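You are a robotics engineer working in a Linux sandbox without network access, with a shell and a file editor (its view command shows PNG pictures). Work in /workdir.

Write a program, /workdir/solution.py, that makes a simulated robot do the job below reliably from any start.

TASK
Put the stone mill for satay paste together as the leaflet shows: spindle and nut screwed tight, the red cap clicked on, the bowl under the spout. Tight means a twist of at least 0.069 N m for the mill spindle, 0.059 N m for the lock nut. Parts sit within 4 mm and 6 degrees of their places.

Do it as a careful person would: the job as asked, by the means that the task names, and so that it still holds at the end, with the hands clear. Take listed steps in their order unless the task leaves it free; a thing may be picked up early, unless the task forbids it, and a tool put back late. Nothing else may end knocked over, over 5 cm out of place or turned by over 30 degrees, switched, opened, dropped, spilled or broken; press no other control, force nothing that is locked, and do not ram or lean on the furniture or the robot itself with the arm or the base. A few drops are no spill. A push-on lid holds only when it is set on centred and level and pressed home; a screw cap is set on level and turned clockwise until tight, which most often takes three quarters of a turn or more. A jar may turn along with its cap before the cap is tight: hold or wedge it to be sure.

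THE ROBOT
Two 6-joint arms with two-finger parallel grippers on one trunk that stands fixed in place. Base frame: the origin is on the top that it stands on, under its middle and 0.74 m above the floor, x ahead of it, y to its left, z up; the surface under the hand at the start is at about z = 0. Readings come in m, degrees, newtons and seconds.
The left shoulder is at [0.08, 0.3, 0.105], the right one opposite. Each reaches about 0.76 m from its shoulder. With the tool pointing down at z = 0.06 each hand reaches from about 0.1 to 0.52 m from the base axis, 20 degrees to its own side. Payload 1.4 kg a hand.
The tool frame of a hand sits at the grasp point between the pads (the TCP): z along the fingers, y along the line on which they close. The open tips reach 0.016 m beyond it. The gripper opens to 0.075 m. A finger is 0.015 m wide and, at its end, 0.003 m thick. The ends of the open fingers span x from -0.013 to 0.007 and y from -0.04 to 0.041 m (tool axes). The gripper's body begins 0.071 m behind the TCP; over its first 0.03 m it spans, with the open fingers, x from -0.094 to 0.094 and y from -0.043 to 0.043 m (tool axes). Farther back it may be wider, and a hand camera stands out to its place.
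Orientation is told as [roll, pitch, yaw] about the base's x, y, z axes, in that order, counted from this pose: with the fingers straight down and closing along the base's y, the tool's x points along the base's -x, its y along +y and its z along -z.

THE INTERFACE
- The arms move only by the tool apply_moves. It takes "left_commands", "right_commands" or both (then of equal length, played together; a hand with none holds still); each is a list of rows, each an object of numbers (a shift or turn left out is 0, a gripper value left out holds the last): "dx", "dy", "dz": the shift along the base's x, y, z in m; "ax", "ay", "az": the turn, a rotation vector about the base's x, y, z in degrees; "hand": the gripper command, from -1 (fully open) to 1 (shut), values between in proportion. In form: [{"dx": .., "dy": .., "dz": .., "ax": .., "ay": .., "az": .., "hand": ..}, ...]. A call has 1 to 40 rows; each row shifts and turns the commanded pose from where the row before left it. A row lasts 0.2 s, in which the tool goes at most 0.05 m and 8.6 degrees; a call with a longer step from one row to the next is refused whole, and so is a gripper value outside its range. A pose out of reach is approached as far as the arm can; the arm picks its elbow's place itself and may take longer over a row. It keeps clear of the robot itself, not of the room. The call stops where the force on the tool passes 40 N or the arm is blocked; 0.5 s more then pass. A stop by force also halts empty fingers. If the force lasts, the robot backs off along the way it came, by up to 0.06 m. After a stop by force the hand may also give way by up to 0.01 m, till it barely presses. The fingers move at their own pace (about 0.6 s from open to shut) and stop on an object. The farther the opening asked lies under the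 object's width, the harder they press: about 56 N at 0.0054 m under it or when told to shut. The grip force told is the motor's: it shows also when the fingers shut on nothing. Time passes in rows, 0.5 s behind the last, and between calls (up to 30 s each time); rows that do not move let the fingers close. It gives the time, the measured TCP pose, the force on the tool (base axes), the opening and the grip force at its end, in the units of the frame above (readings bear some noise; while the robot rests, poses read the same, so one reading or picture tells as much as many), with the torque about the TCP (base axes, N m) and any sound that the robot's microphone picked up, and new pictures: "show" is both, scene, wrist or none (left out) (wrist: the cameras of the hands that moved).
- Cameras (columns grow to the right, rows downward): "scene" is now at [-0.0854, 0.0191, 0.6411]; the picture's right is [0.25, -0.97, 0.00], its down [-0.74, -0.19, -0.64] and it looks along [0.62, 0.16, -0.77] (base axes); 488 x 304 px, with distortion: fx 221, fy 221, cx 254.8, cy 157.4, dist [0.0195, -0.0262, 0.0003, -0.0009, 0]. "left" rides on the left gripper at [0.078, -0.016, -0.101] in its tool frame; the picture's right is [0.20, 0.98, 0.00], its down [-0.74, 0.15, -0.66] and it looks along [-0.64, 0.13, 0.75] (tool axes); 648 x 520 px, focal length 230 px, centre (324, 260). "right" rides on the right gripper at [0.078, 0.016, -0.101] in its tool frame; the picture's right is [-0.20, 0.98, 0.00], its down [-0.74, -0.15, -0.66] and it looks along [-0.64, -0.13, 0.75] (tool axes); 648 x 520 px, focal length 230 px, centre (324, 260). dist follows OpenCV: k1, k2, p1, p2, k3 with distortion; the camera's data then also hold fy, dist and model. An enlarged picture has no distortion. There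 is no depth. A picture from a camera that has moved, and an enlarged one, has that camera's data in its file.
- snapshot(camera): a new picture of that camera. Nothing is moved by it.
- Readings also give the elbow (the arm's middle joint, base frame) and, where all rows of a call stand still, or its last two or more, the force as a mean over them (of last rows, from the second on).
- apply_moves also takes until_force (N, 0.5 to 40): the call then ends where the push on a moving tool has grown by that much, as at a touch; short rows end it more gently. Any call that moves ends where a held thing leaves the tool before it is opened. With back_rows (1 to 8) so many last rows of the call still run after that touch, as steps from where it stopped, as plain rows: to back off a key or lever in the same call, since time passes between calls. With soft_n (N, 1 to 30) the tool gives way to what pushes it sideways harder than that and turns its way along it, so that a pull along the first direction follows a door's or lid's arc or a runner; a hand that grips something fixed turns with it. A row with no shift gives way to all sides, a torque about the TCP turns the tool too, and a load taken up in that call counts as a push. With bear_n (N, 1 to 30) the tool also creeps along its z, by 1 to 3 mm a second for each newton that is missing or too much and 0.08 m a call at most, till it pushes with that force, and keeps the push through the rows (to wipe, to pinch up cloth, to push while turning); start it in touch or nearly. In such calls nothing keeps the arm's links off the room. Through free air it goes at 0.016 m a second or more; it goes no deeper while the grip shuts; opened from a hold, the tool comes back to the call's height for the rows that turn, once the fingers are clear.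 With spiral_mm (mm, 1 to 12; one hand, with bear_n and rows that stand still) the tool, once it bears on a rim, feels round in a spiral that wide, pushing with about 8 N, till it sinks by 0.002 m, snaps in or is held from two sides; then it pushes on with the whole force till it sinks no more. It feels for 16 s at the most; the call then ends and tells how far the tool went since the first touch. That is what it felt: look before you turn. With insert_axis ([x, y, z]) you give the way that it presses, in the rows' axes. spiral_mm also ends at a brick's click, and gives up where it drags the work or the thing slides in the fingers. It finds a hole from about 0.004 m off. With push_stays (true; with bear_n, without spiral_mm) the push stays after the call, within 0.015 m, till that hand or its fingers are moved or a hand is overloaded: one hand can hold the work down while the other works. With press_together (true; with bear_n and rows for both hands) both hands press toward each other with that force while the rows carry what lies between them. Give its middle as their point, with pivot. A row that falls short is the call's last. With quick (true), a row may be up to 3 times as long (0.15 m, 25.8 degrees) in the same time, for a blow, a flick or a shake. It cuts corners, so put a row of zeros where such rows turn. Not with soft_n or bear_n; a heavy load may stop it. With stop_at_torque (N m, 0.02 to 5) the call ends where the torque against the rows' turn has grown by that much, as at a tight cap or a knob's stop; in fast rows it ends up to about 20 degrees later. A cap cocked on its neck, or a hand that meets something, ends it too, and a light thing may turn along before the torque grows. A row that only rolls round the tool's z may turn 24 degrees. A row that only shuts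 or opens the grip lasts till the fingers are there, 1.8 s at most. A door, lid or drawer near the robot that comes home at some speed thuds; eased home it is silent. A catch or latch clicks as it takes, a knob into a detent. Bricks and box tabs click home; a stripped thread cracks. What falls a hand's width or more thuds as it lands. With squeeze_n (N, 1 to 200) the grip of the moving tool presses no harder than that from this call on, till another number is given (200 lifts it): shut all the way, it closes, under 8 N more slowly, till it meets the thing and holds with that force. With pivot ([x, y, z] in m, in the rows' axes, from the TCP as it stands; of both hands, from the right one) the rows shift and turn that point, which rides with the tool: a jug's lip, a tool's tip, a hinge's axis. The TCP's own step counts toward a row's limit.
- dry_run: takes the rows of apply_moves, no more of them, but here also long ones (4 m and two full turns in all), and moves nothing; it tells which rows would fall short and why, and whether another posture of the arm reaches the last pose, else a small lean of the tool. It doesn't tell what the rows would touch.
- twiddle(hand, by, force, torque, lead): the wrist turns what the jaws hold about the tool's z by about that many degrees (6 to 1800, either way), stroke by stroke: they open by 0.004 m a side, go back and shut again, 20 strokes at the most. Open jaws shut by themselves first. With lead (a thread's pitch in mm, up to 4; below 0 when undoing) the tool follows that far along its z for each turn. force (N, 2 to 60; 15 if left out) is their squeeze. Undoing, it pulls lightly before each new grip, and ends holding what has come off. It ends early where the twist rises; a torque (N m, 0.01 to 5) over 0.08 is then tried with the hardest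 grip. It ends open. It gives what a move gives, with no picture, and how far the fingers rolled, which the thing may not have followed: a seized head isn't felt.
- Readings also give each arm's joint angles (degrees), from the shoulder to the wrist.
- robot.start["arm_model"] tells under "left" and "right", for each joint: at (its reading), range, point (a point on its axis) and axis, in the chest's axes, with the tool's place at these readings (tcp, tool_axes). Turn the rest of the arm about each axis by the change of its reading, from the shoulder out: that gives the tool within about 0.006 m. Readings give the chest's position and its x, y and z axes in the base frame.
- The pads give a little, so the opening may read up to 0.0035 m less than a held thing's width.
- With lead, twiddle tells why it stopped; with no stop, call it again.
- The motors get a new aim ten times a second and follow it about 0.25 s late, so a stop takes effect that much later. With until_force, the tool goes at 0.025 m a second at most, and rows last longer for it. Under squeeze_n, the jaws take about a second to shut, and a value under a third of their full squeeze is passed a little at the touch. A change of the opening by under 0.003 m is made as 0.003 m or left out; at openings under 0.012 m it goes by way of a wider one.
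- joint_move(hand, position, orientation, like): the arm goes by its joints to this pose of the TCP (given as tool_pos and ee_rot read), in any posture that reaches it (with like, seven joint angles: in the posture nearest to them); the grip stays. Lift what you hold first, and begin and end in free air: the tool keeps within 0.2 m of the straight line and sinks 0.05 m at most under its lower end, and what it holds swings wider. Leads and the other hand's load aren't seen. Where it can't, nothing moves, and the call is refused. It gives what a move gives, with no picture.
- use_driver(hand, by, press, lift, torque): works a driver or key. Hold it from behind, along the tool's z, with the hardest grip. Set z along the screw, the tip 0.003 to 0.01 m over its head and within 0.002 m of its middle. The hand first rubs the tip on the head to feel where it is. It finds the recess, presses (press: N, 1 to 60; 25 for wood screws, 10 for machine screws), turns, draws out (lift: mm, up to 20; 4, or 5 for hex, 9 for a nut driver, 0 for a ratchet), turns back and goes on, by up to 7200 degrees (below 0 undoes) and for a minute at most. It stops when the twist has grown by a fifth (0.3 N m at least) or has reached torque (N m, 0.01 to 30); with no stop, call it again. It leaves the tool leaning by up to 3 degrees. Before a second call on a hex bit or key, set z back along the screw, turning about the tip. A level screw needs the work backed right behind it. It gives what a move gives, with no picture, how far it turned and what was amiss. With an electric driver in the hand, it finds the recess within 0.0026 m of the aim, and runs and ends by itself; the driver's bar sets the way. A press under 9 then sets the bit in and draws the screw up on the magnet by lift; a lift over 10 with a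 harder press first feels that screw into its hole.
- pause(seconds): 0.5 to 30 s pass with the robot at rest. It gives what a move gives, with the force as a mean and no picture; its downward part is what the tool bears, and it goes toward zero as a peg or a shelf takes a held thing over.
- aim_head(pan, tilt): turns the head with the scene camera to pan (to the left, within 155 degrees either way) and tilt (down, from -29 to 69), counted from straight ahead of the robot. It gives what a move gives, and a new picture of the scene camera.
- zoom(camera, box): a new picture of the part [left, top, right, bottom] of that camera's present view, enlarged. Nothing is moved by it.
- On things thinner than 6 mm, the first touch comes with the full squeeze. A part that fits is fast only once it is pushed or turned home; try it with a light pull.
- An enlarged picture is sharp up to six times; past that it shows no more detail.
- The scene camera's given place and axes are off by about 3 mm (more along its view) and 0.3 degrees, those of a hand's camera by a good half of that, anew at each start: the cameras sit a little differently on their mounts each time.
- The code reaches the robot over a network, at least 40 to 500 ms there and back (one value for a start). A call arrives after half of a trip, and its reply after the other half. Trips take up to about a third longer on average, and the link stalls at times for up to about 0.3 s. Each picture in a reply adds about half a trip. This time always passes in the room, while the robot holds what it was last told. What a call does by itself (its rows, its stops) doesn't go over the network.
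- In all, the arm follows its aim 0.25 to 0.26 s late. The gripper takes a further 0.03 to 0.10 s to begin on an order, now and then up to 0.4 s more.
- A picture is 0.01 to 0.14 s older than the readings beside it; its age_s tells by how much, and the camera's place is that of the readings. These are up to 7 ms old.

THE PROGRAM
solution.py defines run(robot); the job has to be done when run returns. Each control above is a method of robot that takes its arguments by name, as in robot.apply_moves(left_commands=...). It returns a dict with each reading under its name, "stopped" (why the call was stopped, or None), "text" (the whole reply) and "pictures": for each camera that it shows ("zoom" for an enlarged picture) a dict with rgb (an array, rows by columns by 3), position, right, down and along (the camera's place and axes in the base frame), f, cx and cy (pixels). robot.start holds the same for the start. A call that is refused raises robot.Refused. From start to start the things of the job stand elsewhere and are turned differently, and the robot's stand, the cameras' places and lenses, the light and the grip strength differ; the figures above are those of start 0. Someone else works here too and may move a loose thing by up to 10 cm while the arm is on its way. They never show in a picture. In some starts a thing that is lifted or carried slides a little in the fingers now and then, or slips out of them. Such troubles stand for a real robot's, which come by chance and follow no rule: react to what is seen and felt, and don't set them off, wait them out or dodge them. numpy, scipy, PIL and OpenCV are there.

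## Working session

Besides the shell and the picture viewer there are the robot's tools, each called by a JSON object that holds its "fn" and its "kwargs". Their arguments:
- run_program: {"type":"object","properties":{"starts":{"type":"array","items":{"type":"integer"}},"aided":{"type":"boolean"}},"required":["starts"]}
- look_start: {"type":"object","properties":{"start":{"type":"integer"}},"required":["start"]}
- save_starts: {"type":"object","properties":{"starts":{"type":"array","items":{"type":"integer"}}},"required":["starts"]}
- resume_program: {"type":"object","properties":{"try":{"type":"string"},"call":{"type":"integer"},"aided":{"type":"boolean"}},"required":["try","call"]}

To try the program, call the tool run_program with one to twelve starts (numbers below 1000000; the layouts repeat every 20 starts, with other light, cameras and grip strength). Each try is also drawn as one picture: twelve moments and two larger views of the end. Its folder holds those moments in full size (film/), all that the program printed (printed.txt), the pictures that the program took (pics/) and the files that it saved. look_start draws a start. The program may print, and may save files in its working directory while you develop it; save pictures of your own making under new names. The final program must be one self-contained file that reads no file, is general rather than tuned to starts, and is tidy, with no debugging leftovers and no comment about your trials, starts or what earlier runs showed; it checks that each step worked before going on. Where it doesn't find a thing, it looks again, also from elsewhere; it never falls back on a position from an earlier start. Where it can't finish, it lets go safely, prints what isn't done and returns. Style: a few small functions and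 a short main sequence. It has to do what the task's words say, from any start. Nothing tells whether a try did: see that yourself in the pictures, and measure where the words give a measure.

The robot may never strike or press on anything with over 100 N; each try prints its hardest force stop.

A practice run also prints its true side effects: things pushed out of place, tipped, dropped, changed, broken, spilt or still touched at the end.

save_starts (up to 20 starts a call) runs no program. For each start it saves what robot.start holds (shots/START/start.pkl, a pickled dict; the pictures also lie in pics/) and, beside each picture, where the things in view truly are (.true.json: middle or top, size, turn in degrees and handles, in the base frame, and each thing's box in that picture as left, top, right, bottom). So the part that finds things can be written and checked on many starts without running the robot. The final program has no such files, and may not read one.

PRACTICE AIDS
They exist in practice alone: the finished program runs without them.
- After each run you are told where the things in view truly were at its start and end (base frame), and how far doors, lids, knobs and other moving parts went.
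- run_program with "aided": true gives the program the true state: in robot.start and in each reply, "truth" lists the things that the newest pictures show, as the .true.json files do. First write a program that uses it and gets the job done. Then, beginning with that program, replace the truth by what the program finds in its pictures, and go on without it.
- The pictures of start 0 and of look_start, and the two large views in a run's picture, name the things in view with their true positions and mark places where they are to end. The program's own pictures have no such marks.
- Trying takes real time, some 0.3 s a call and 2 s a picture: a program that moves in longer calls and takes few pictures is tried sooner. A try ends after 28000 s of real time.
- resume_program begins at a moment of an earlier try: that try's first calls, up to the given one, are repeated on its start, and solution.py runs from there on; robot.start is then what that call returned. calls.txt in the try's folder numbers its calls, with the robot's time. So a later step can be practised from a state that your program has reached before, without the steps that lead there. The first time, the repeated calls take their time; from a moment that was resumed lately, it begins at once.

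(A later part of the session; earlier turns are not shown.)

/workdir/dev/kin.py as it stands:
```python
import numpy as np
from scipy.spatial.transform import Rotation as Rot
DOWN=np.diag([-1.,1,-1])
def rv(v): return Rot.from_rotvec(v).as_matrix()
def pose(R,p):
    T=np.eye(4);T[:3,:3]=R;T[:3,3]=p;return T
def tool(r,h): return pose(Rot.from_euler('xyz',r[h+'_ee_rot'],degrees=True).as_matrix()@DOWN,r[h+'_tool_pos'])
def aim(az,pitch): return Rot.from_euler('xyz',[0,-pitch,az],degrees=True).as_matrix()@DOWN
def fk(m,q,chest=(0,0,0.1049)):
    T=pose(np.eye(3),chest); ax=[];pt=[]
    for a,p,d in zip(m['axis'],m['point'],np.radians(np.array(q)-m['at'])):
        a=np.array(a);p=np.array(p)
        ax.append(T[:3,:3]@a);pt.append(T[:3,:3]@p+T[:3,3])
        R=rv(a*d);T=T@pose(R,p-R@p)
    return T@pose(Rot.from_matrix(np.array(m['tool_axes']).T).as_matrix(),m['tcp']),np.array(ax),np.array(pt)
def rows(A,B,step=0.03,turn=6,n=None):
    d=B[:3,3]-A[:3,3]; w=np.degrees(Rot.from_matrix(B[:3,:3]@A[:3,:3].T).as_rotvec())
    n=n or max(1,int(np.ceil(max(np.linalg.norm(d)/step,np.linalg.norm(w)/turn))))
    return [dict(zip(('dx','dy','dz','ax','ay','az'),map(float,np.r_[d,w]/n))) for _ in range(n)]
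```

View /tmp/a.png

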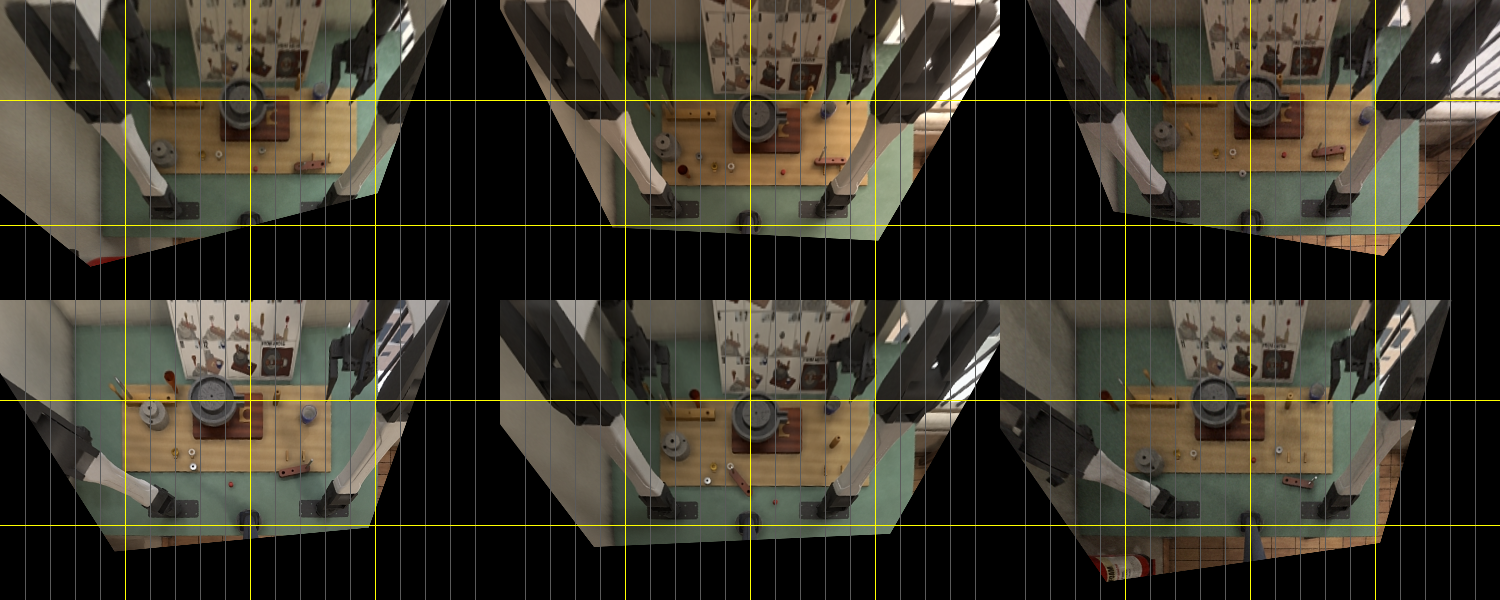

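```bash
cd /workdir; cat dev/kin.py > solution.py; cat >> solution.py <<'EOF'
import time,pickle
def run(robot):
    np.set_printoptions(precision=4,suppress=True,linewidth=200)
    r=robot.start; cmd={h:tool(r,h) for h in ('left','right')}; log=[]; truth={}
    def keep(tag,res):
        for t in res.get('truth',[]): truth[t['name']]=t
        log.append((tag,res))
        return res
    def go(h,B,tag='',**kw):
        nonlocal r
        R=rows(cmd[h],B,step=.04,turn=8)
        r=robot.apply_moves(**{h+'_commands':R+[{}]},**kw); cmd[h]=B
        if r['stopped']: print(tag,r['stopped'])
        keep(tag,r)
    def zoom(cam,P,rad,tag):
        p=view[cam]; c=np.array([p['right'],p['down'],p['along']])@(np.array(P)-p['position'])
        u,v=c[0]/c[2]*p['f']+p['cx'],c[1]/c[2]*p['f']+p['cy']; H,W=p['rgb'].shape[:2]
        s=max(rad/c[2]*p['f'],H/12)
        box=[max(0,u-s*W/H),max(0,v-s),min(W,u+s*W/H),min(H,v+s)]
        keep(tag,robot.zoom(camera=cam,box=[int(b) for b in box]))
    view={}
    park={h:pose(aim(s*5,75),[.40,s*.33,.40]) for h,s in (('left',1),('right',-1))}
    for h in cmd:
        B=cmd[h].copy();B[2,3]+=.05; go(h,B); go(h,park[h])
    view['scene']=keep('scene',robot.aim_head(pan=0,tilt=55))['pictures']['scene']
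    for x in (.48,.22):
        for y in (.36,0,-.36): zoom('scene',[x,y,.02],.13,'survey')
    print({n:(t['centre'],t['yaw'],t['tilt']) for n,t in truth.items()})
    if abs(truth['upper millstone']['centre'][0]-.271)<.002:
        T=dict(truth)
        for n,t in T.items():
            if 'board' in n or 'leaflet' in n: continue
            zoom('scene',t['centre'],max(t['size'])*.45,'scene '+n)
        for n,t in T.items():
            if 'board' in n or 'leaflet' in n or 'base' in n: continue
            c=np.array(t['centre']); h='left' if c[1]>-.03 else 'right'
            d=c[:2]-[.06,.3 if h=='left' else -.3]; az=np.degrees(np.arctan2(d[1],d[0]))
            for k,da in enumerate((-25,25)):
                pitch=25 if np.hypot(*d)>.35 else 5
                B=pose(aim(az+da,pitch),[c[0],c[1],max(t['foot_top_z'][1]+.045,.15 if 'peg' in n else 0)])
                if k==0: go(h,pose(aim(az+da,30),[c[0],c[1],.17]))
                go(h,B,'wide '+n,show='wrist'); view[h]=r['pictures'][h]
                zoom(h,c,max(t['size'])*.55+.015,'hand '+n)
            go(h,pose(aim(az+da,30),[c[0],c[1],.17]))
            if n in('lock nut','grip cap'): go(h,park[h])
        go('right',park['right']); go('left',park['left'])
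        for az,p in ((-90,30),(-60,70),(0,30)):
            go('left',pose(aim(az,p),[.28,.05,.19]),'grip',show='both'); zoom('scene',[.26,.07,.25],.11,'gripper')
    pickle.dump(log,open('log.pkl','wb'))
EOF
```

```text
(no output)
```

{"fn": "run_program", "kwargs": {"starts": [0], "aided": true}}

```text
start 0: the program ran to its end; ended at 172 s after 99 calls; force stops 0; side effects: none; picture: runs/005_start0/film.png
truly, at the start (base frame, m): brass bearing ring middle [0.274, 0.185, 0.019], turned -90.0 degrees; upper millstone middle [0.271, 0.331, 0.034], turned 87.0 degrees; crank arm middle [0.223, -0.235, 0.046], turned 95.0 degrees; drive peg middle [0.524, 0.083, 0.036], turned -42.0 degrees; white washer middle [0.274, 0.12, 0.018], turned -90.0 degrees; crank grip middle [0.54, -0.188, 0.033], turned 148.0 degrees; small blue bowl middle [0.506, -0.267, 0.025], turned 49.0 degrees; mill spindle middle [0.474, 0.345, 0.055], turned -90.0 degrees; lock nut middle [0.289, -0.047, 0.016], turned -33.0 degrees; grip cap middle [0.219, -0.023, 0.016], turned -5.0 degrees; stone mill base middle [0.414, -0.02, 0.054], turned -90.0 degrees; stone mill board middle [0.374, -0.015, 0.014], turned -90.0 degrees; stone mill leaflet middle [0.669, -0.015, 0.133], turned -90.0 degrees
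truly, at the end (base frame, m): brass bearing ring middle [0.274, 0.185, 0.019], turned -90.0 degrees; upper millstone middle [0.271, 0.331, 0.034], turned 87.0 degrees; crank arm middle [0.223, -0.235, 0.046], turned 95.0 degrees; white washer middle [0.274, 0.12, 0.018], turned -90.0 degrees; crank grip middle [0.54, -0.188, 0.033], turned 148.0 degrees; feed hopper middle [0.589, 0.444, 0.013], turned -59.0 degrees; small blue bowl middle [0.506, -0.267, 0.025], turned 49.0 degrees; mill spindle middle [0.474, 0.345, 0.055], turned -90.0 degrees; lock nut middle [0.289, -0.047, 0.016], turned -33.0 degrees; grip cap middle [0.219, -0.023, 0.016], turned -5.0 degrees; stone mill base middle [0.414, -0.02, 0.054], turned -90.0 degrees; stone mill board middle [0.374, -0.015, 0.014], turned -90.0 degrees; stone mill leaflet middle [0.669, -0.015, 0.133], turned -90.0 degrees
{'brass bearing ring': ([0.274, 0.185, 0.019], -90.0, 0), 'upper millstone': ([0.271, 0.331, 0.034], 87.0, 0), 'crank arm': ([0.223, -0.235, 0.046], 95.0, 17), 'drive peg': ([0.524, 0.083, 0.036], -42.0, 0), 'white washer': ([0.274, 0.12, 0.018], -90.0, 0), 'crank grip': ([0.54, -0.188, 0.033], 148.0, 0), 'small blue bowl': ([0.506, -0.267, 0.025], 49.0, 0), 'mill spindle': ([0.474, 0.345, 0.055], -90.0, 0), 'lock nut': ([0.289, -0.047, 0.016], -33.0, 0), 'grip cap': ([0.219, -0.023, 0.016], -5.0, 0), 'stone mill base': ([0.414, -0.02, 0.054], -90.0, 0), 'stone mill board': ([0.374, -0.015, 0.014], -90.0, 0), 'stone mill leaflet': ([0.669, -0.015, 0.133], -90.0, 0), 'feed hopper': ([0.54, 0.411, 0.03], -73.0, 0)}
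```

{"fn": "run_program", "kwargs": {"starts": [4,8,15,17], "aided": true}}

```text
start 4: the program ran to its end; ended at 10 s after 11 calls; force stops 0; side effects: none; picture: runs/006_start4/film.png
truly, at the start (base frame, m): brass bearing ring middle [0.274, 0.185, 0.019], turned -90.0 degrees; upper millstone middle [0.3, 0.302, 0.034], turned 140.0 degrees; crank arm middle [0.212, -0.199, 0.044], turned -136.0 degrees; drive peg middle [0.343, 0.398, 0.012], turned 72.0 degrees; white washer middle [0.274, 0.12, 0.018], turned -90.0 degrees; crank grip middle [0.404, -0.24, 0.033], turned 14.0 degrees; feed hopper middle [0.405, 0.252, 0.039], turned -156.0 degrees; small blue bowl middle [0.45, -0.323, 0.025], turned -108.0 degrees; mill spindle middle [0.474, 0.345, 0.055], turned -90.0 degrees; lock nut middle [0.279, -0.041, 0.016], turned 23.0 degrees; grip cap middle [0.158, -0.014, 0.009], turned 86.0 degrees; stone mill base middle [0.414, -0.02, 0.054], turned -90.0 degrees; stone mill leaflet middle [0.663, -0.122, 0.133], turned -88.0 degrees; stone mill board middle [0.374, -0.015, 0.014], turned -90.0 degrees
truly, at the end (base frame, m): brass bearing ring middle [0.274, 0.185, 0.019], turned -90.0 degrees; upper millstone middle [0.3, 0.302, 0.034], turned 140.0 degrees; crank arm middle [0.212, -0.199, 0.044], turned -136.0 degrees; drive peg middle [0.343, 0.398, 0.012], turned 72.0 degrees; white washer middle [0.274, 0.12, 0.018], turned -90.0 degrees; crank grip middle [0.404, -0.24, 0.033], turned 14.0 degrees; feed hopper middle [0.405, 0.252, 0.039], turned -156.0 degrees; small blue bowl middle [0.45, -0.323, 0.025], turned -108.0 degrees; mill spindle middle [0.474, 0.345, 0.055], turned -90.0 degrees; lock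 nut middle [0.279, -0.041, 0.016], turned 23.0 degrees; grip cap middle [0.158, -0.014, 0.009], turned 86.0 degrees; stone mill leaflet middle [0.663, -0.122, 0.133], turned -88.0 degrees
{'brass bearing ring': ([0.274, 0.185, 0.019], -90.0, 0), 'upper millstone': ([0.3, 0.302, 0.034], 140.0, 0), 'crank arm': ([0.212, -0.199, 0.044], -136.0, 0), 'drive peg': ([0.343, 0.398, 0.012], 72.0, 71), 'white washer': ([0.274, 0.12, 0.018], -90.0, 0), 'crank grip': ([0.404, -0.24, 0.033], 14.0, 0), 'feed hopper': ([0.405, 0.252, 0.039], -156.0, 0), 'small blue bowl': ([0.45, -0.323, 0.025], -108.0, 0), 'mill spindle': ([0.474, 0.345, 0.055], -90.0, 0), 'lock nut': ([0.279, -0.041, 0.016], 23.0, 0), 'grip cap': ([0.158, -0.014, 0.009], 86.0, 89), 'stone mill base': ([0.414, -0.02, 0.054], -90.0, 0), 'stone mill leaflet': ([0.663, -0.122, 0.133], -88.0, 0), 'stone mill board': ([0.374, -0.015, 0.014], -90.0, 0)}

start 8: the program ran to its end; ended at 10 s after 11 calls; force stops 0; side effects: none; picture: runs/006_start8/film.png
truly, at the start (base frame, m): brass bearing ring middle [0.274, 0.185, 0.019], turned -90.0 degrees; upper millstone middle [0.353, 0.338, 0.034], turned 144.0 degrees; crank arm middle [0.193, -0.197, 0.042], turned 151.0 degrees; drive peg middle [0.5, 0.429, 0.007], turned 32.0 degrees; white washer middle [0.274, 0.12, 0.018], turned -90.0 degrees; crank grip middle [0.563, -0.124, 0.025], turned -102.0 degrees; feed hopper middle [0.492, 0.166, 0.039], turned -102.0 degrees; small blue bowl middle [0.378, -0.247, 0.025], turned 95.0 degrees; mill spindle middle [0.474, 0.345, 0.055], turned -90.0 degrees; lock nut middle [0.293, 0.07, 0.016], turned 127.0 degrees; grip cap middle [0.194, -0.009, 0.011], turned 104.0 degrees; stone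 mill base middle [0.414, -0.02, 0.054], turned -90.0 degrees; stone mill board middle [0.374, -0.015, 0.014], turned -90.0 degrees; stone mill leaflet middle [0.669, -0.015, 0.133], turned -90.0 degrees
truly, at the end (base frame, m): brass bearing ring middle [0.274, 0.185, 0.019], turned -90.0 degrees; upper millstone middle [0.353, 0.338, 0.034], turned 144.0 degrees; crank arm middle [0.193, -0.197, 0.042], turned 151.0 degrees; drive peg middle [0.5, 0.429, 0.007], turned 32.0 degrees; white washer middle [0.274, 0.12, 0.018], turned -90.0 degrees; crank grip middle [0.563, -0.124, 0.025], turned -102.0 degrees; feed hopper middle [0.492, 0.166, 0.039], turned -102.0 degrees; small blue bowl middle [0.378, -0.247, 0.025], turned 95.0 degrees; mill spindle middle [0.474, 0.345, 0.055], turned -90.0 degrees; lock nut middle [0.293, 0.07, 0.016], turned 127.0 degrees; grip cap middle [0.194, -0.009, 0.011], turned 104.0 degrees
{'brass bearing ring': ([0.274, 0.185, 0.019], -90.0, 0), 'upper millstone': ([0.353, 0.338, 0.034], 144.0, 0), 'crank arm': ([0.193, -0.197, 0.042], 151.0, 8), 'drive peg': ([0.5, 0.429, 0.007], 32.0, 84), 'white washer': ([0.274, 0.12, 0.018], -90.0, 0), 'crank grip': ([0.563, -0.124, 0.025], -102.0, 46), 'feed hopper': ([0.492, 0.166, 0.039], -102.0, 0), 'small blue bowl': ([0.378, -0.247, 0.025], 95.0, 0), 'mill spindle': ([0.474, 0.345, 0.055], -90.0, 0), 'lock nut': ([0.293, 0.07, 0.016], 127.0, 0), 'grip cap': ([0.194, -0.009, 0.011], 104.0, 36), 'stone mill base': ([0.414, -0.02, 0.054], -90.0, 0), 'stone mill board': ([0.374, -0.015, 0.014], -90.0, 0), 'stone mill leaflet': ([0.669, -0.015, 0.133], -90.0, 0)}

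start 15: the program ran to its end; ended at 12 s after 11 calls; force stops 0; side effects: none; picture: runs/006_start15/film.png
truly, at the start (base frame, m): brass bearing ring middle [0.224, 0.135, 0.019], turned -90.0 degrees; upper millstone middle [0.224, 0.282, 0.034], turned 73.0 degrees; crank arm middle [0.197, -0.003, 0.044], turned -23.0 degrees; drive peg middle [0.3, 0.14, 0.036], turned 38.0 degrees; white washer middle [0.224, 0.07, 0.018], turned -90.0 degrees; crank grip middle [0.482, -0.106, 0.033], turned 89.0 degrees; feed hopper middle [0.34, 0.19, 0.039], turned 134.0 degrees; small blue bowl middle [0.308, -0.32, 0.025], turned -80.0 degrees; mill spindle middle [0.424, 0.295, 0.055], turned -90.0 degrees; lock nut middle [0.134, 0.182, 0.013], turned 94.0 degrees; grip cap middle [0.087, -0.112, 0.007], turned -37.0 degrees; stone mill base middle [0.364, -0.07, 0.054], turned -90.0 degrees; stone mill board middle [0.324, -0.065, 0.014], turned -90.0 degrees; stone mill leaflet middle [0.611, 0.049, 0.133], turned -91.0 degrees
truly, at the end (base frame, m): brass bearing ring middle [0.224, 0.135, 0.019], turned -90.0 degrees; upper millstone middle [0.224, 0.282, 0.034], turned 73.0 degrees; crank arm middle [0.197, -0.003, 0.044], turned -23.0 degrees; drive peg middle [0.3, 0.14, 0.036], turned 38.0 degrees; white washer middle [0.224, 0.07, 0.018], turned -90.0 degrees; crank grip middle [0.482, -0.106, 0.033], turned 89.0 degrees; feed hopper middle [0.34, 0.19, 0.039], turned 134.0 degrees; small blue bowl middle [0.308, -0.32, 0.025], turned -80.0 degrees; mill spindle middle [0.424, 0.295, 0.055], turned -90.0 degrees; lock nut middle [0.134, 0.182, 0.013], turned 94.0 degrees; grip cap middle [0.087, -0.112, 0.007],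 turned -37.0 degrees; stone mill base middle [0.364, -0.07, 0.054], turned -90.0 degrees
{'brass bearing ring': ([0.224, 0.135, 0.019], -90.0, 0), 'upper millstone': ([0.224, 0.282, 0.034], 73.0, 0), 'crank arm': ([0.197, -0.003, 0.044], -23.0, 0), 'drive peg': ([0.3, 0.14, 0.036], 38.0, 0), 'white washer': ([0.224, 0.07, 0.018], -90.0, 0), 'crank grip': ([0.482, -0.106, 0.033], 89.0, 0), 'feed hopper': ([0.34, 0.19, 0.039], 134.0, 0), 'small blue bowl': ([0.308, -0.32, 0.025], -80.0, 0), 'mill spindle': ([0.424, 0.295, 0.055], -90.0, 0), 'lock nut': ([0.134, 0.182, 0.013], 94.0, 90), 'grip cap': ([0.087, -0.112, 0.007], -37.0, 0), 'stone mill base': ([0.364, -0.07, 0.054], -90.0, 0), 'stone mill board': ([0.324, -0.065, 0.014], -90.0, 0), 'stone mill leaflet': ([0.611, 0.049, 0.133], -91.0, 0)}

start 17: the program ran to its end; ended at 11 s after 11 calls; force stops 0; side effects: none; picture: runs/006_start17/film.png
truly, at the start (base frame, m): brass bearing ring middle [0.274, 0.185, 0.019], turned -90.0 degrees; upper millstone middle [0.353, 0.334, 0.034], turned 47.0 degrees; crank arm middle [0.244, -0.205, 0.046], turned 60.0 degrees; drive peg middle [0.45, 0.183, 0.036], turned -160.0 degrees; white washer middle [0.274, 0.12, 0.018], turned -90.0 degrees; crank grip middle [0.562, -0.024, 0.025], turned -79.0 degrees; feed hopper middle [0.374, 0.192, 0.039], turned 89.0 degrees; small blue bowl middle [0.51, -0.274, 0.025], turned 144.0 degrees; mill spindle middle [0.474, 0.345, 0.055], turned -90.0 degrees; lock nut middle [0.322, 0.208, 0.016], turned 119.0 degrees; grip cap middle [0.209, -0.062, 0.016], turned 62.0 degrees; stone mill base middle [0.414, -0.02, 0.054], turned -90.0 degrees; stone mill board middle [0.374, -0.015, 0.014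], turned -90.0 degrees; stone mill leaflet middle [0.669, -0.015, 0.133], turned -90.0 degrees
truly, at the end (base frame, m): brass bearing ring middle [0.274, 0.185, 0.019], turned -90.0 degrees; upper millstone middle [0.353, 0.334, 0.034], turned 47.0 degrees; crank arm middle [0.244, -0.205, 0.046], turned 60.0 degrees; drive peg middle [0.45, 0.183, 0.036], turned -160.0 degrees; white washer middle [0.274, 0.12, 0.018], turned -90.0 degrees; crank grip middle [0.562, -0.024, 0.025], turned -79.0 degrees; feed hopper middle [0.374, 0.192, 0.039], turned 89.0 degrees; small blue bowl middle [0.51, -0.274, 0.025], turned 144.0 degrees; mill spindle middle [0.474, 0.345, 0.055], turned -90.0 degrees; lock nut middle [0.322, 0.208, 0.016], turned 119.0 degrees; grip cap middle [0.209, -0.062, 0.016], turned 62.0 degrees
{'brass bearing ring': ([0.274, 0.185, 0.019], -90.0, 0), 'upper millstone': ([0.353, 0.334, 0.034], 47.0, 0), 'crank arm': ([0.244, -0.205, 0.046], 60.0, 16), 'drive peg': ([0.45, 0.183, 0.036], -160.0, 0), 'white washer': ([0.274, 0.12, 0.018], -90.0, 0), 'crank grip': ([0.562, -0.024, 0.025], -79.0, 47), 'feed hopper': ([0.374, 0.192, 0.039], 89.0, 0), 'small blue bowl': ([0.51, -0.274, 0.025], 144.0, 0), 'mill spindle': ([0.474, 0.345, 0.055], -90.0, 0), 'lock nut': ([0.322, 0.208, 0.016], 119.0, 0), 'grip cap': ([0.209, -0.062, 0.016], 62.0, 0), 'stone mill base': ([0.414, -0.02, 0.054], -90.0, 0), 'stone mill board': ([0.374, -0.015, 0.014], -90.0, 0), 'stone mill leaflet': ([0.669, -0.015, 0.133], -90.0, 0)}
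```

```bash
cd /workdir; ls runs; ls -la runs/005*
```

```text
002_start0
003_start0
004_start0
005_start0
006_start15
006_start17
006_start4
006_start8
total 59164
drwxr-xr-x  4 agent agent     4096 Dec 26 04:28 .
drwxr-xr-x 10 agent agent     4096 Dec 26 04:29 ..
-rw-r--r--  1 agent agent     1897 Jan  1  1970 calls.txt
drwxr-xr-x  2 agent agent     4096 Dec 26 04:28 film
-rw-r--r--  1 agent agent  1462101 Jan  1  1970 film.png
-rw-r--r--  1 agent agent 59089092 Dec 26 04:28 log.pkl
drwxr-xr-x  2 agent agent     4096 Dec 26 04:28 pics
-rw-r--r--  1 agent agent      723 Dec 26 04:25 printed.txt
-rw-r--r--  1 agent agent     3724 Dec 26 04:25 solution.py
```

```bash
cd /workdir; cat > dev/a2.py <<'EOF'
import pickle,numpy as np,cv2
from PIL import Image
log=pickle.load(open('runs/005_start0/log.pkl','rb'))
def tile(ims,cols,w,h):
    ims=[cv2.resize(i,(w,h),interpolation=cv2.INTER_AREA) for i in ims]
    while len(ims)%cols: ims.append(0*ims[0])
    return np.vstack([np.hstack(ims[i:i+cols]) for i in range(0,len(ims),cols)])
H=[r['pictures']['zoom']['rgb'][::-1,::-1] for t,r in log if t.startswith('hand')]
Image.fromarray(tile(H,6,324,260)).save('/tmp/a.png')
G=[r['pictures']['zoom']['rgb'] for t,r in log if t.startswith('gripper')]
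Image.fromarray((255*(tile(G,3,600,380)/255)**.6).astype('u1')).save('/tmp/b.png')
EOF
python3 dev/a2.py
```

```text
(no output)
```

View /tmp/a.png

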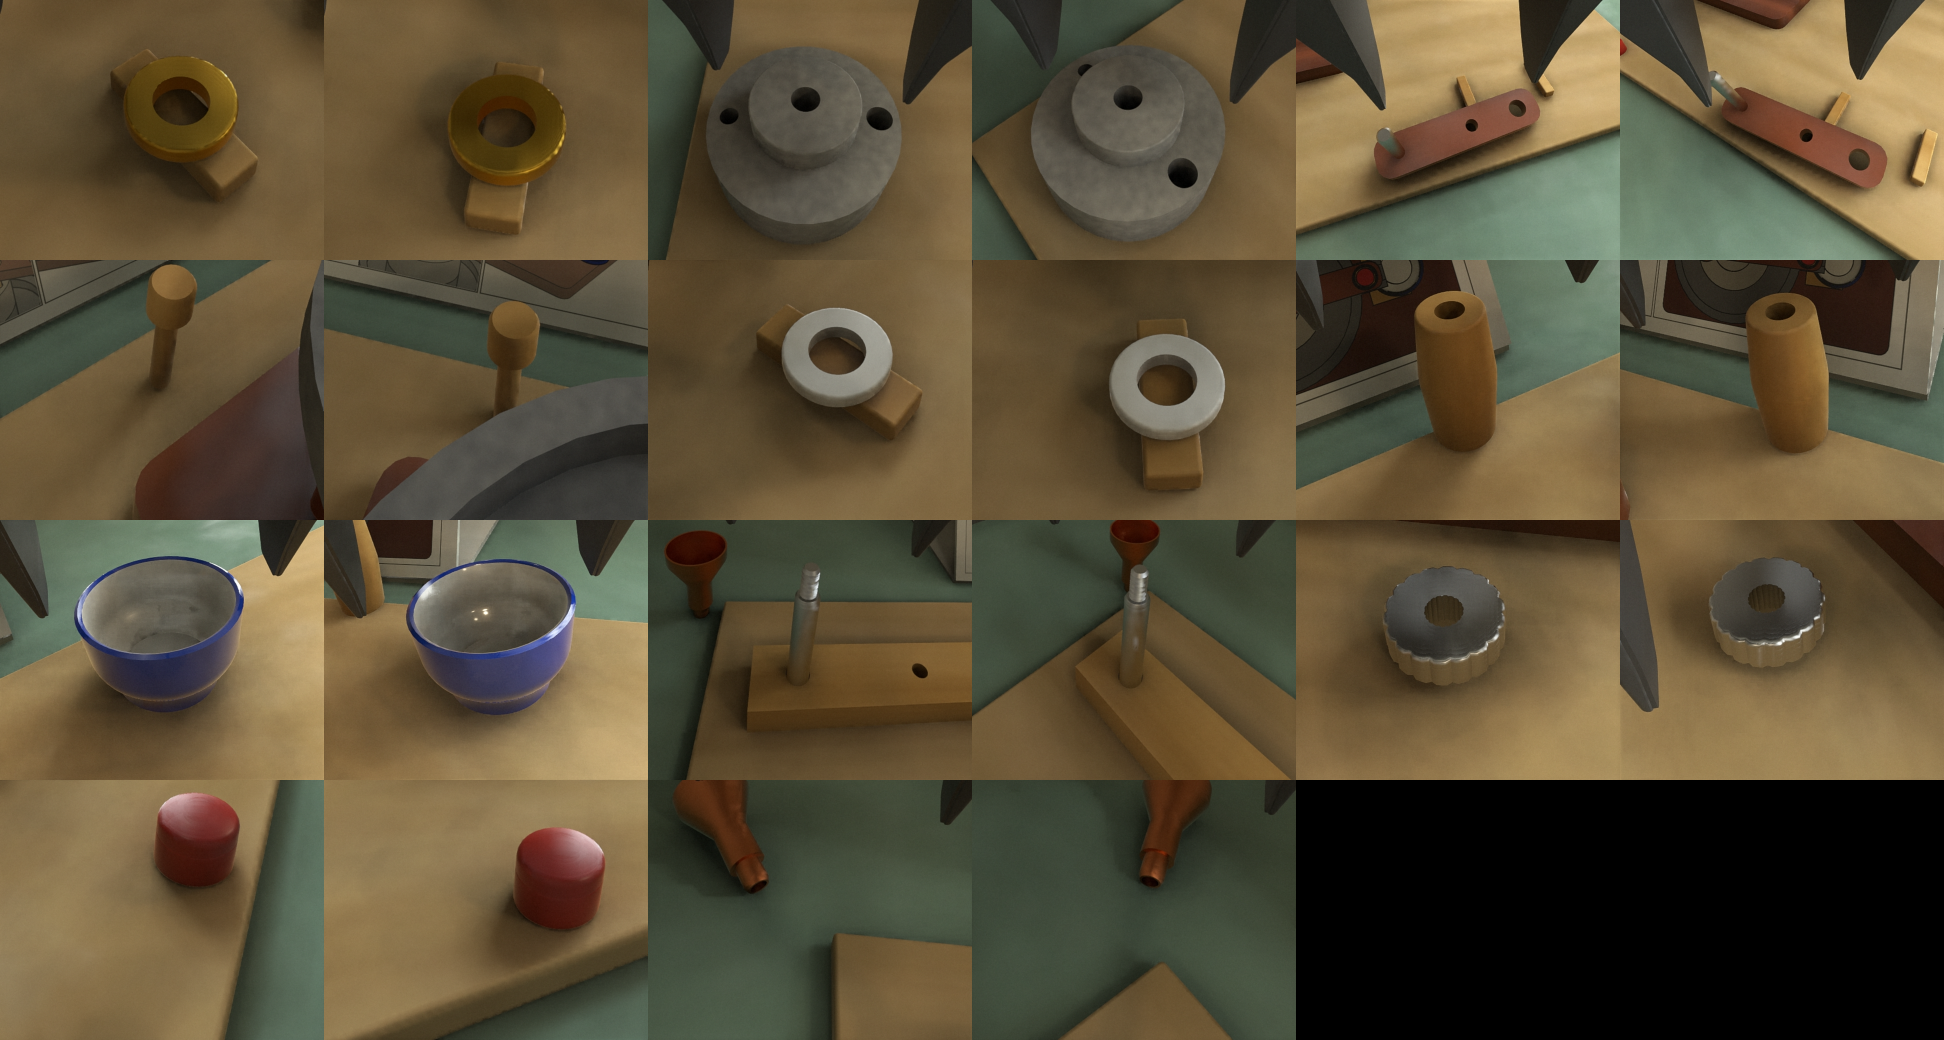

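View /tmp/b.png

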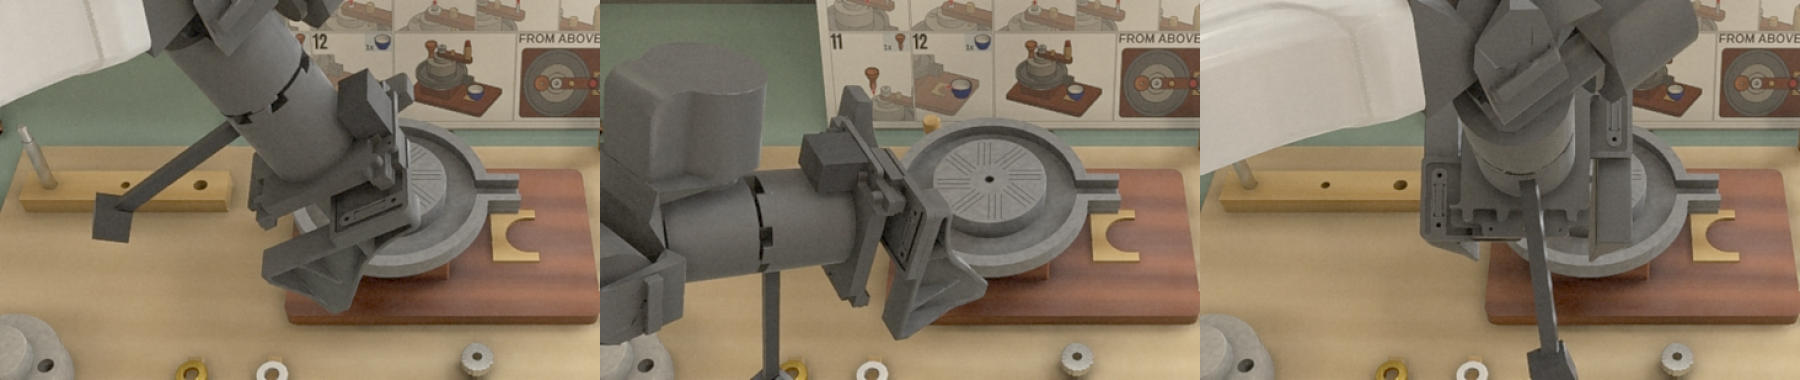

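```bash
cd /workdir; cat > dev/a3.py <<'EOF'
import pickle,numpy as np,cv2
from PIL import Image
log=pickle.load(open('runs/005_start0/log.pkl','rb'))
last=None
for i,(t,r) in enumerate(log):
    for x in r.get('truth',[]):
        if x['name']=='feed hopper' and x['centre']!=last: last=x['centre']; print(i,t,x, r.get('left_tool_pos'))
S={t[6:]:r['pictures']['zoom'] for t,r in log if t.startswith('scene ')}
def rect(p,o,ex,ey,xr,yr,k):
    X,Y=np.meshgrid(np.arange(xr[0],xr[1],1/k),np.arange(yr[1],yr[0],-1/k))
    P=np.array(o)+X[...,None]*np.array(ex)/1000+Y[...,None]*np.array(ey)/1000-p['position']
    c=P@np.array([p['right'],p['down'],p['along']]).T
    im=cv2.remap(p['rgb'],(c[...,0]/c[...,2]*p['f']+p['cx']).astype('f4'),(c[...,1]/c[...,2]*p['f']+p['cy']).astype('f4'),cv2.INTER_CUBIC)
    im=(255*(im/255)**.7).astype('u1')
    for x in range(xr[0],xr[1],10):
        for y in range(yr[0],yr[1],10): cv2.circle(im,(int((x-xr[0])*k),int((yr[1]-y)*k)),1 if x%50 or y%50 else 3,(0,255,255) if x or y else (255,0,0),-1)
    return im
p=S['stone mill base']
A=[rect(p,[.414,.03,z],[0,-1,0],[1,0,0],(-100,200),(-100,100),3) for z in (.099,.021)]
Image.fromarray(np.hstack(A)).save('/tmp/a.png')
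Image.fromarray(np.hstack([cv2.resize(S[n]['rgb'],None,fx=1.3,fy=1.3,interpolation=cv2.INTER_CUBIC) for n in ('feed hopper','mill spindle','crank arm')])).save('/tmp/b.png')
EOF
python3 dev/a3.py
```

```text
4 scene {'name': 'feed hopper', 'centre': [0.54, 0.411, 0.03], 'size': [0.038, 0.038, 0.06], 'yaw': -73.0, 'tilt': 0, 'foot_top_z': [0.0, 0.06]} [0.3988, 0.3288, 0.3897]
86 wide feed hopper {'name': 'feed hopper', 'centre': [0.6, 0.452, 0.014], 'size': [0.038, 0.038, 0.06], 'yaw': -60.0, 'tilt': 73, 'foot_top_z': [-0.017, 0.046]} [0.5375, 0.4132, 0.0953]
87 hand feed hopper {'name': 'feed hopper', 'centre': [0.589, 0.444, 0.013], 'size': [0.038, 0.038, 0.06], 'yaw': -59.0, 'tilt': 75, 'foot_top_z': [-0.018, 0.044]} None
```

View /tmp/a.png

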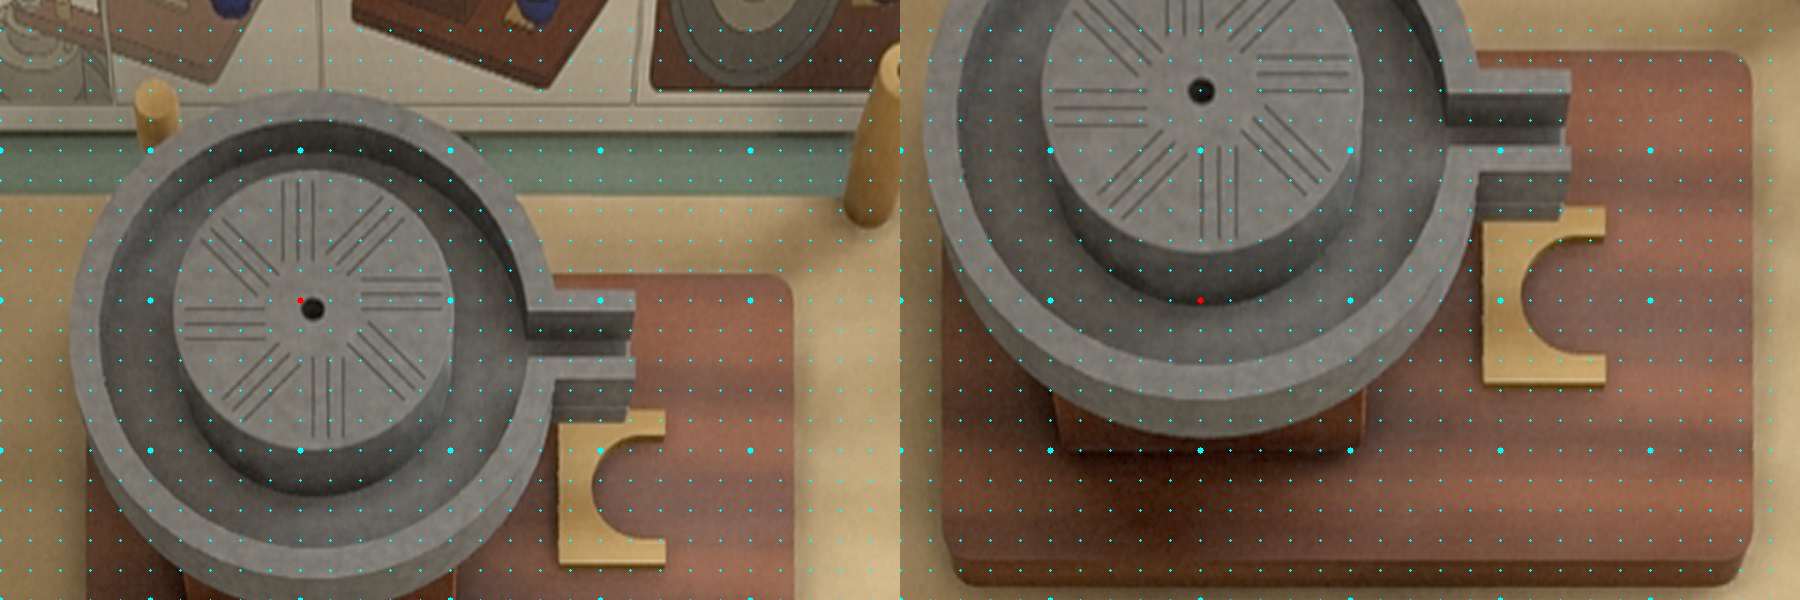

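```bash
cd /workdir; cat > dev/geo.py <<'EOF'
from collections import namedtuple

import cv2
import numpy as np
from scipy.spatial.transform import Rotation

MM = 0.001
DEG = np.pi / 180
UP = np.array([0.0, 0.0, 1.0])


def unit(v):
    return v / (np.linalg.norm(v, axis=-1, keepdims=True) + 1e-12)


def pose(place=(0, 0, 0), turn=(0, 0, 0)):
    """A 4 x 4 pose from a place and a rotation vector or matrix."""
    T = np.eye(4)
    T[:3, :3] = turn if np.ndim(turn) == 2 else Rotation.from_rotvec(turn).as_matrix()
    T[:3, 3] = place
    return T


def inv(T):
    return np.linalg.inv(T)


def put(T, points):
    return np.asarray(points) @ T[:3, :3].T + T[:3, 3]


def gap(A, B):
    """The shift and the turn that lead from pose A to pose B."""
    return np.r_[B[:3, 3] - A[:3, 3], Rotation.from_matrix(B[:3, :3] @ A[:3, :3].T).as_rotvec()]


def moved(T, step):
    return pose(T[:3, 3] + step[:3], Rotation.from_rotvec(step[3:]).as_matrix() @ T[:3, :3])


Shape = namedtuple("Shape", "points tangents left right triangles")


def loft(rings, step):
    """The surface through a stack of closed outlines: its edges, with the faces on both sides."""
    a, d = rings[:-1] * MM, rings[1:] * MM
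    b, c = np.roll(a, -1, 1), np.roll(d, -1, 1)
    faces = unit(np.cross(d - b, c - a))
    edges = np.concatenate([np.stack(e, -2).reshape(-1, 4, 3) for e in
                            ((a[1:], b[1:], faces[:-1], faces[1:]), (a, d, np.roll(faces, 1, 1), faces))])
    edges = edges[(edges[:, 2] * edges[:, 3]).sum(1) < 0.99999]
    count = np.ceil(np.linalg.norm(edges[:, 1] - edges[:, 0], axis=1) / (step * MM)).astype(int)
    share = np.concatenate([(np.arange(n) + 0.5) / n for n in count])[:, None]
    start, end, left, right = np.repeat(edges, count, 0).transpose(1, 0, 2)
    coarse = rings[:, ::max(1, rings.shape[1] // 24)] * MM
    a, d = coarse[:-1], coarse[1:]
    b, c = np.roll(a, -1, 1), np.roll(d, -1, 1)
    triangles = np.concatenate([np.stack(t, -2).reshape(-1, 3, 3) for t in ((a, c, b), (a, d, c))])
    return Shape(start + share * (end - start), unit(end - start), left, right, triangles)


def lathe(profile, x=0.0, step=2.0, sides=48):
    """A turned solid from (radius, height) pairs in mm, listed from the top outward and down."""
    angle = np.arange(sides) * 2 * np.pi / sides
    return loft(np.array([np.c_[x + r * np.cos(angle), r * np.sin(angle), z + 0 * angle] for r, z in profile]), step)


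def slab(x0, x1, y0, y1, z0, z1, corner=0.0, step=4.0):
    """A box with rounded upright edges, in mm."""
    arc = np.linspace(0, np.pi / 2, 6) if corner else np.zeros(1)
    centres = ((x1 - corner, y1 - corner), (x0 + corner, y1 - corner), (x0 + corner, y0 + corner), (x1 - corner, y0 + corner))
    outline = np.concatenate([c + corner * np.c_[np.cos(arc + k * np.pi / 2), np.sin(arc + k * np.pi / 2)] for k, c in enumerate(centres)])
    middle = 0 * outline + outline.mean(0)
    return loft(np.array([np.c_[o, np.full(len(o), z)] for o, z in ((middle, z1), (outline, z1), (outline, z0), (middle, z0))]), step)


def hole(radius, z, x=0.0):
    return lathe([(radius, z - 0.4), (radius, z), (radius + 0.4, z)], x, sides=24)


def join(*shapes):
    return Shape(*map(np.concatenate, zip(*shapes)))


def placed(shape, T):
    R = T[:3, :3].T
    return Shape(put(T, shape.points), shape.tangents @ R, shape.left @ R, shape.right @ R, put(T, shape.triangles))


def hidden(points, eye, triangles):
    """Which points lie behind one of the triangles, seen from the eye."""
    corners = triangles - eye
    corners = corners[np.linalg.det(corners) < -1e-13]
    rays = points - eye
    rays = rays * (1 - 1.2 * MM / np.linalg.norm(rays, axis=1, keepdims=True))
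    u, v, w = np.linalg.inv(corners).astype("f4").transpose(2, 0, 1) @ rays.T.astype("f4")
    return ((u > 0) & (v > 0) & (w > 0) & (u + v + w > 1)).any(0)


def contour(shape, eye, screens=()):
    """Indices of the edge points that show from the eye: outlines and sharp creases."""
    rays = eye - shape.points
    left, right = (rays * shape.left).sum(1) > 0, (rays * shape.right).sum(1) > 0
    sharp = (shape.left * shape.right).sum(1) < 0.6
    index = np.flatnonzero((left != right) | (left & sharp))
    return index[~hidden(shape.points[index], eye, np.concatenate([shape.triangles, *screens]))]


class View:
    """A picture without distortion, with its camera's pose and its colour gradients."""

    def __init__(self, picture, camera):
        self.rgb, self.camera, self.f = picture["rgb"], camera, picture["f"]
        self.centre = np.array([picture["cx"], picture["cy"]]) - 0.5
        self.size = np.array(self.rgb.shape[1::-1])
        soft = cv2.GaussianBlur(np.log(self.rgb.astype("f4") + 15), (0, 0), 1.1)
        self.slopes = [cv2.Sobel(soft, -1, *d, scale=1 / 8) for d in ((1, 0), (0, 1))]
        self.noise = max(0.006, 2.5 * np.median(np.linalg.norm(self.slopes[0], axis=2)))

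    def pixels(self, points):
        local = put(inv(self.camera), points)
        return local[..., :2] / np.maximum(local[..., 2:], 1e-3) * self.f + self.centre

    def shows(self, pixels, margin=3):
        return ((pixels > margin) & (pixels < self.size - margin)).all(-1)

    def normals(self, points, tangents):
        return unit(self.pixels(points + 1e-4 * tangents) - self.pixels(points))[..., ::-1] * (1, -1)

    def strength(self, pixels, normals):
        """How steeply the colour changes along the normals, less the change across them."""
        gx, gy = (cv2.remap(s, pixels.astype("f4"), None, cv2.INTER_LINEAR) for s in self.slopes)
        nx, ny = normals[..., :1], normals[..., 1:]
        return np.maximum(np.linalg.norm(gx * nx + gy * ny, axis=-1) - 0.7 * np.linalg.norm(gx * ny - gy * nx, axis=-1), 0)

    def edges_near(self, pixels, normals, reach):
        """For each pixel, the offset of the likeliest edge along its normal, and that edge's weight."""
        offsets = np.arange(-int(reach) - 1, int(reach) + 2)
        s = self.strength(pixels[:, None] + offsets[:, None] * normals[:, None], normals[:, None])
        before, here, after = s[:, :-2], s[:, 1:-1], s[:, 2:]
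        clear = (here >= before) * (here > after) * here ** 2 / (here ** 2 + self.noise ** 2)
        best = np.argmax(clear * here ** 0.3 * np.exp(-(offsets[1:-1] / reach) ** 2), 1)
        before, here, after, clear = (a[np.arange(len(s)), best] for a in (before, here, after, clear))
        return offsets[best + 1] + np.clip((after - before) / (4 * here - 2 * before - 2 * after + 1e-9), -0.5, 0.5), clear


def camera_pose(picture):
    return pose(picture["position"], np.column_stack([unit(np.array(picture[k])) for k in ("right", "down", "along")]))


Fit = namedtuple("Fit", "pose score information count")


def seen_edges(view, shape, T, screens):
    index = contour(shape, put(inv(T), view.camera[:3, 3]), [put(inv(T), s) for s in screens])
    index = index[view.shows(view.pixels(put(T, shape.points[index])))]
    return shape.points[index], shape.tangents[index]


def fit(views, shape, T, spread, screens=(), reaches=(12, 8, 5, 3, 2), prior=None):
    """Move a shape till its edges lie on the pictures' edges; spread is how far it may be from the prior."""
    prior = T if prior is None else prior
    stiffness = np.diag(np.asarray(spread, float) ** -2) if np.ndim(spread) == 1 else spread
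    information, score, count = np.zeros((6, 6)), 0.0, 0
    for turn, reach in enumerate(reaches):
        if turn % 2 == 0:
            edges = [seen_edges(view, shape, T, screens) for view in views]
        rows = []
        for view, (points, tangents) in zip(views, edges):
            if len(points):
                points = put(T, points)
                pixels, normals = view.pixels(points), view.normals(points, tangents @ T[:3, :3].T)
                pull = np.stack([((view.pixels(points + 1e-5 * e) - pixels) * normals).sum(1) for e in np.eye(3)], 1) * 1e5
                rows.append(np.c_[pull, np.cross(points - T[:3, 3], pull), np.c_[view.edges_near(pixels, normals, reach)]])
        if not rows:
            break
        rows = np.concatenate(rows)
        slope, offset, clear, step = rows[:, :6], rows[:, 6], rows[:, 7], np.zeros(6)
        for width in (1.0, 0.5, 0.3, 0.3):
            weight = clear / (1 + ((offset - slope @ step) / max(width * reach, 0.7)) ** 2) ** 2
            weighted = slope.T * weight * min(1, 60 / len(rows)) / max(1, reach / 3) ** 2
            information = weighted @ slope
            step = np.linalg.solve(information + stiffness, weighted @ offset + stiffness @ gap(T, prior))
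        T = moved(T, step)
        score, count = np.mean(clear * np.exp(-((offset - slope @ step) / 1.5) ** 2)), len(rows)
    return Fit(T, score, information, count)
EOF
cat > dev/dbg.py <<'EOF'
from geo import *
from PIL import Image
import pickle
np.set_printoptions(precision=2,suppress=True,linewidth=200)
def overlay(view,items,k=1,screens=(),text=None,gamma=.7,dot=1):
    im=cv2.resize((255*(view.rgb/255)**gamma).astype('u1'),None,fx=k,fy=k,interpolation=cv2.INTER_CUBIC)
    for n,(shape,T) in enumerate(items):
        p,_=seen_edges(view,shape,T,screens)
        for u in view.pixels(put(T,p)):
            cv2.circle(im,tuple(int(x) for x in np.round(((u+.5)*k-.5)*16)),int(dot*12),[(0,255,0),(0,255,255),(255,0,255),(255,255,0)][n%4],-1,cv2.LINE_AA,4)
    if view.camera[2,1]>0: im=im[::-1,::-1].copy()
    if text: cv2.putText(im,text,(4,16),0,.55,(255,255,0),1,cv2.LINE_AA)
    return im
def tile(ims,cols,out,w=None):
    if w: ims=[cv2.resize(i,(w,int(w*i.shape[0]/i.shape[1])),interpolation=cv2.INTER_AREA) for i in ims]
    H=max(i.shape[0] for i in ims);W=max(i.shape[1] for i in ims)
    M=np.zeros((H*((len(ims)+cols-1)//cols),W*cols,3),'u1')
    for n,i in enumerate(ims): M[n//cols*H:n//cols*H+i.shape[0],n%cols*W:n%cols*W+i.shape[1]]=i
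    Image.fromarray(M).save(out)
def V(p): return View(p,camera_pose(p))
def show(g): return np.r_[g[:3]*1000,g[3:]/DEG]
def dims(make,par,free,cases,rounds=6,reach=(4,3,2)):
    """cases: list of [view,T,spread,screens]; refine named dimensions along with the poses"""
    par=dict(par); p0=dict(par)
    for it in range(rounds):
        sh=make(**par); D=[]
        for k in free:
            for e in (1e-3,-1e-3):
                s2=make(**{**par,k:par[k]+e})
                if s2.points.shape==sh.points.shape: break
            D.append((s2.points-sh.points)/e if s2.points.shape==sh.points.shape else 0*sh.points)
        H=np.eye(len(free))*.3; g=.3*np.array([p0[k]-par[k] for k in free]); sc=[]
        for c in cases:
            v,T,sp,scr=c[:4]
            if len(c)<5: c.append(T)
            F=fit([v],sh,T,sp,scr,reaches=reach,prior=c[4]); T=c[1]=F.pose; sc.append(F.score)
            idx=contour(sh,put(inv(T),v.camera[:3,3]),[put(inv(T),s) for s in scr]); idx=idx[v.shows(v.pixels(put(T,sh.points[idx])))]
            P=put(T,sh.points[idx]); px=v.pixels(P); n=v.normals(P,sh.tangents[idx]@T[:3,:3].T)
            rr=max(2,reach[0]*(1-it/rounds)*1.5)
            off,cl=v.edges_near(px,n,rr); w=cl/(1+(off/(rr*.6))**2)**2
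            pull=np.stack([((v.pixels(P+1e-5*e)-px)*n).sum(1) for e in np.eye(3)],1)*1e5
            A=np.c_[pull,np.cross(P-T[:3,3],pull)]; B=np.stack([((d[idx]@T[:3,:3].T)*pull).sum(1) for d in D],1)
            K=np.diag(np.array(sp)**-2.)*max(1,len(P)/60)
            Haa=(A.T*w)@A+K; Hab=(A.T*w)@B; ga=(A.T*w)@off+K@gap(T,c[4])
            H+=(B.T*w)@B-Hab.T@np.linalg.solve(Haa,Hab); g+=(B.T*w)@off-Hab.T@np.linalg.solve(Haa,ga)
        d=np.linalg.solve(H,g)
        for k,x in zip(free,d): par[k]+=x
    sd=np.sqrt(np.diag(np.linalg.inv(H)))
    print(', '.join('%s=%.2f(%.2f)'%(k,par[k],s) for k,s in zip(free,sd))); print('scores',np.array(sc))
    return par
EOF
cat > dev/a4.py <<'EOF'
from dbg import *
import json,time
def mill(r1=47,rh=4,zf=-20,ri=72,ro=82,zr=-6,zb=-26,rb=80,zp=-78,xs=107,ws=14,wi=7,zs=-26,ped=50,x0=-85,x1=185,w=85,cr=12,zt=-90):
    return join(lathe([(rh,-5),(rh,0),(r1,0),(r1,zf),(ri,zf),(ri,zr),(ro,zr),(rb,zb),(0,zb)],step=12),
      slab(82,xs,wi,ws,zs,zr),slab(82,xs,-ws,-wi,zs,zr),slab(-ped,ped,-ped,ped,zp,zb,step=8),slab(x0,x1,-w,w,zt,zp,cr,step=8))
if __name__=='__main__':
    log=pickle.load(open('runs/005_start0/log.pkl','rb'))
    S={t[6:]:r['pictures']['zoom'] for t,r in log if t.startswith('scene ')}
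    T0=pose([.414,.03,.099],[0,0,-90*DEG])
    sh=mill(); print(len(sh.points),len(sh.triangles))
    v=V(S['stone mill base']); t=time.time()
    F=fit([v],sh,T0,[.003]*3+[.005]*3); print(time.time()-t,F.score,show(gap(T0,F.pose)))
    ims=[overlay(v,[(sh,F.pose)],1.5)]
    for i in (2,50,52):
        p=json.load(open(f'runs/004_start0/pics/{i:03d}_left.json'));p['rgb']=np.array(Image.open(f'runs/004_start0/pics/{i:03d}_left.png').convert('RGB'))
        v=V(p); F=fit([v],sh,T0,[.02]*3+[.08]*3,reaches=(30,30,20,20,12,12,8,5,3,2)); print(F.score,show(gap(T0,F.pose)))
        ims.append(overlay(v,[(sh,F.pose),(lathe([(47,-1),(47,0),(46,0)]),T0)],1))
    tile(ims,2,'/tmp/a.png')
EOF
PYTHONPATH=dev python3 dev/a4.py
```

```text
Traceback (most recent call last):
  File "/workdir/dev/a4.py", line 1, in <module>
    from dbg import *
  File "/workdir/dev/dbg.py", line 1, in <module>
    from geo import *
  File "/workdir/dev/geo.py", line 3, in <module>
    import cv2
ModuleNotFoundError: No module named 'cv2'
```

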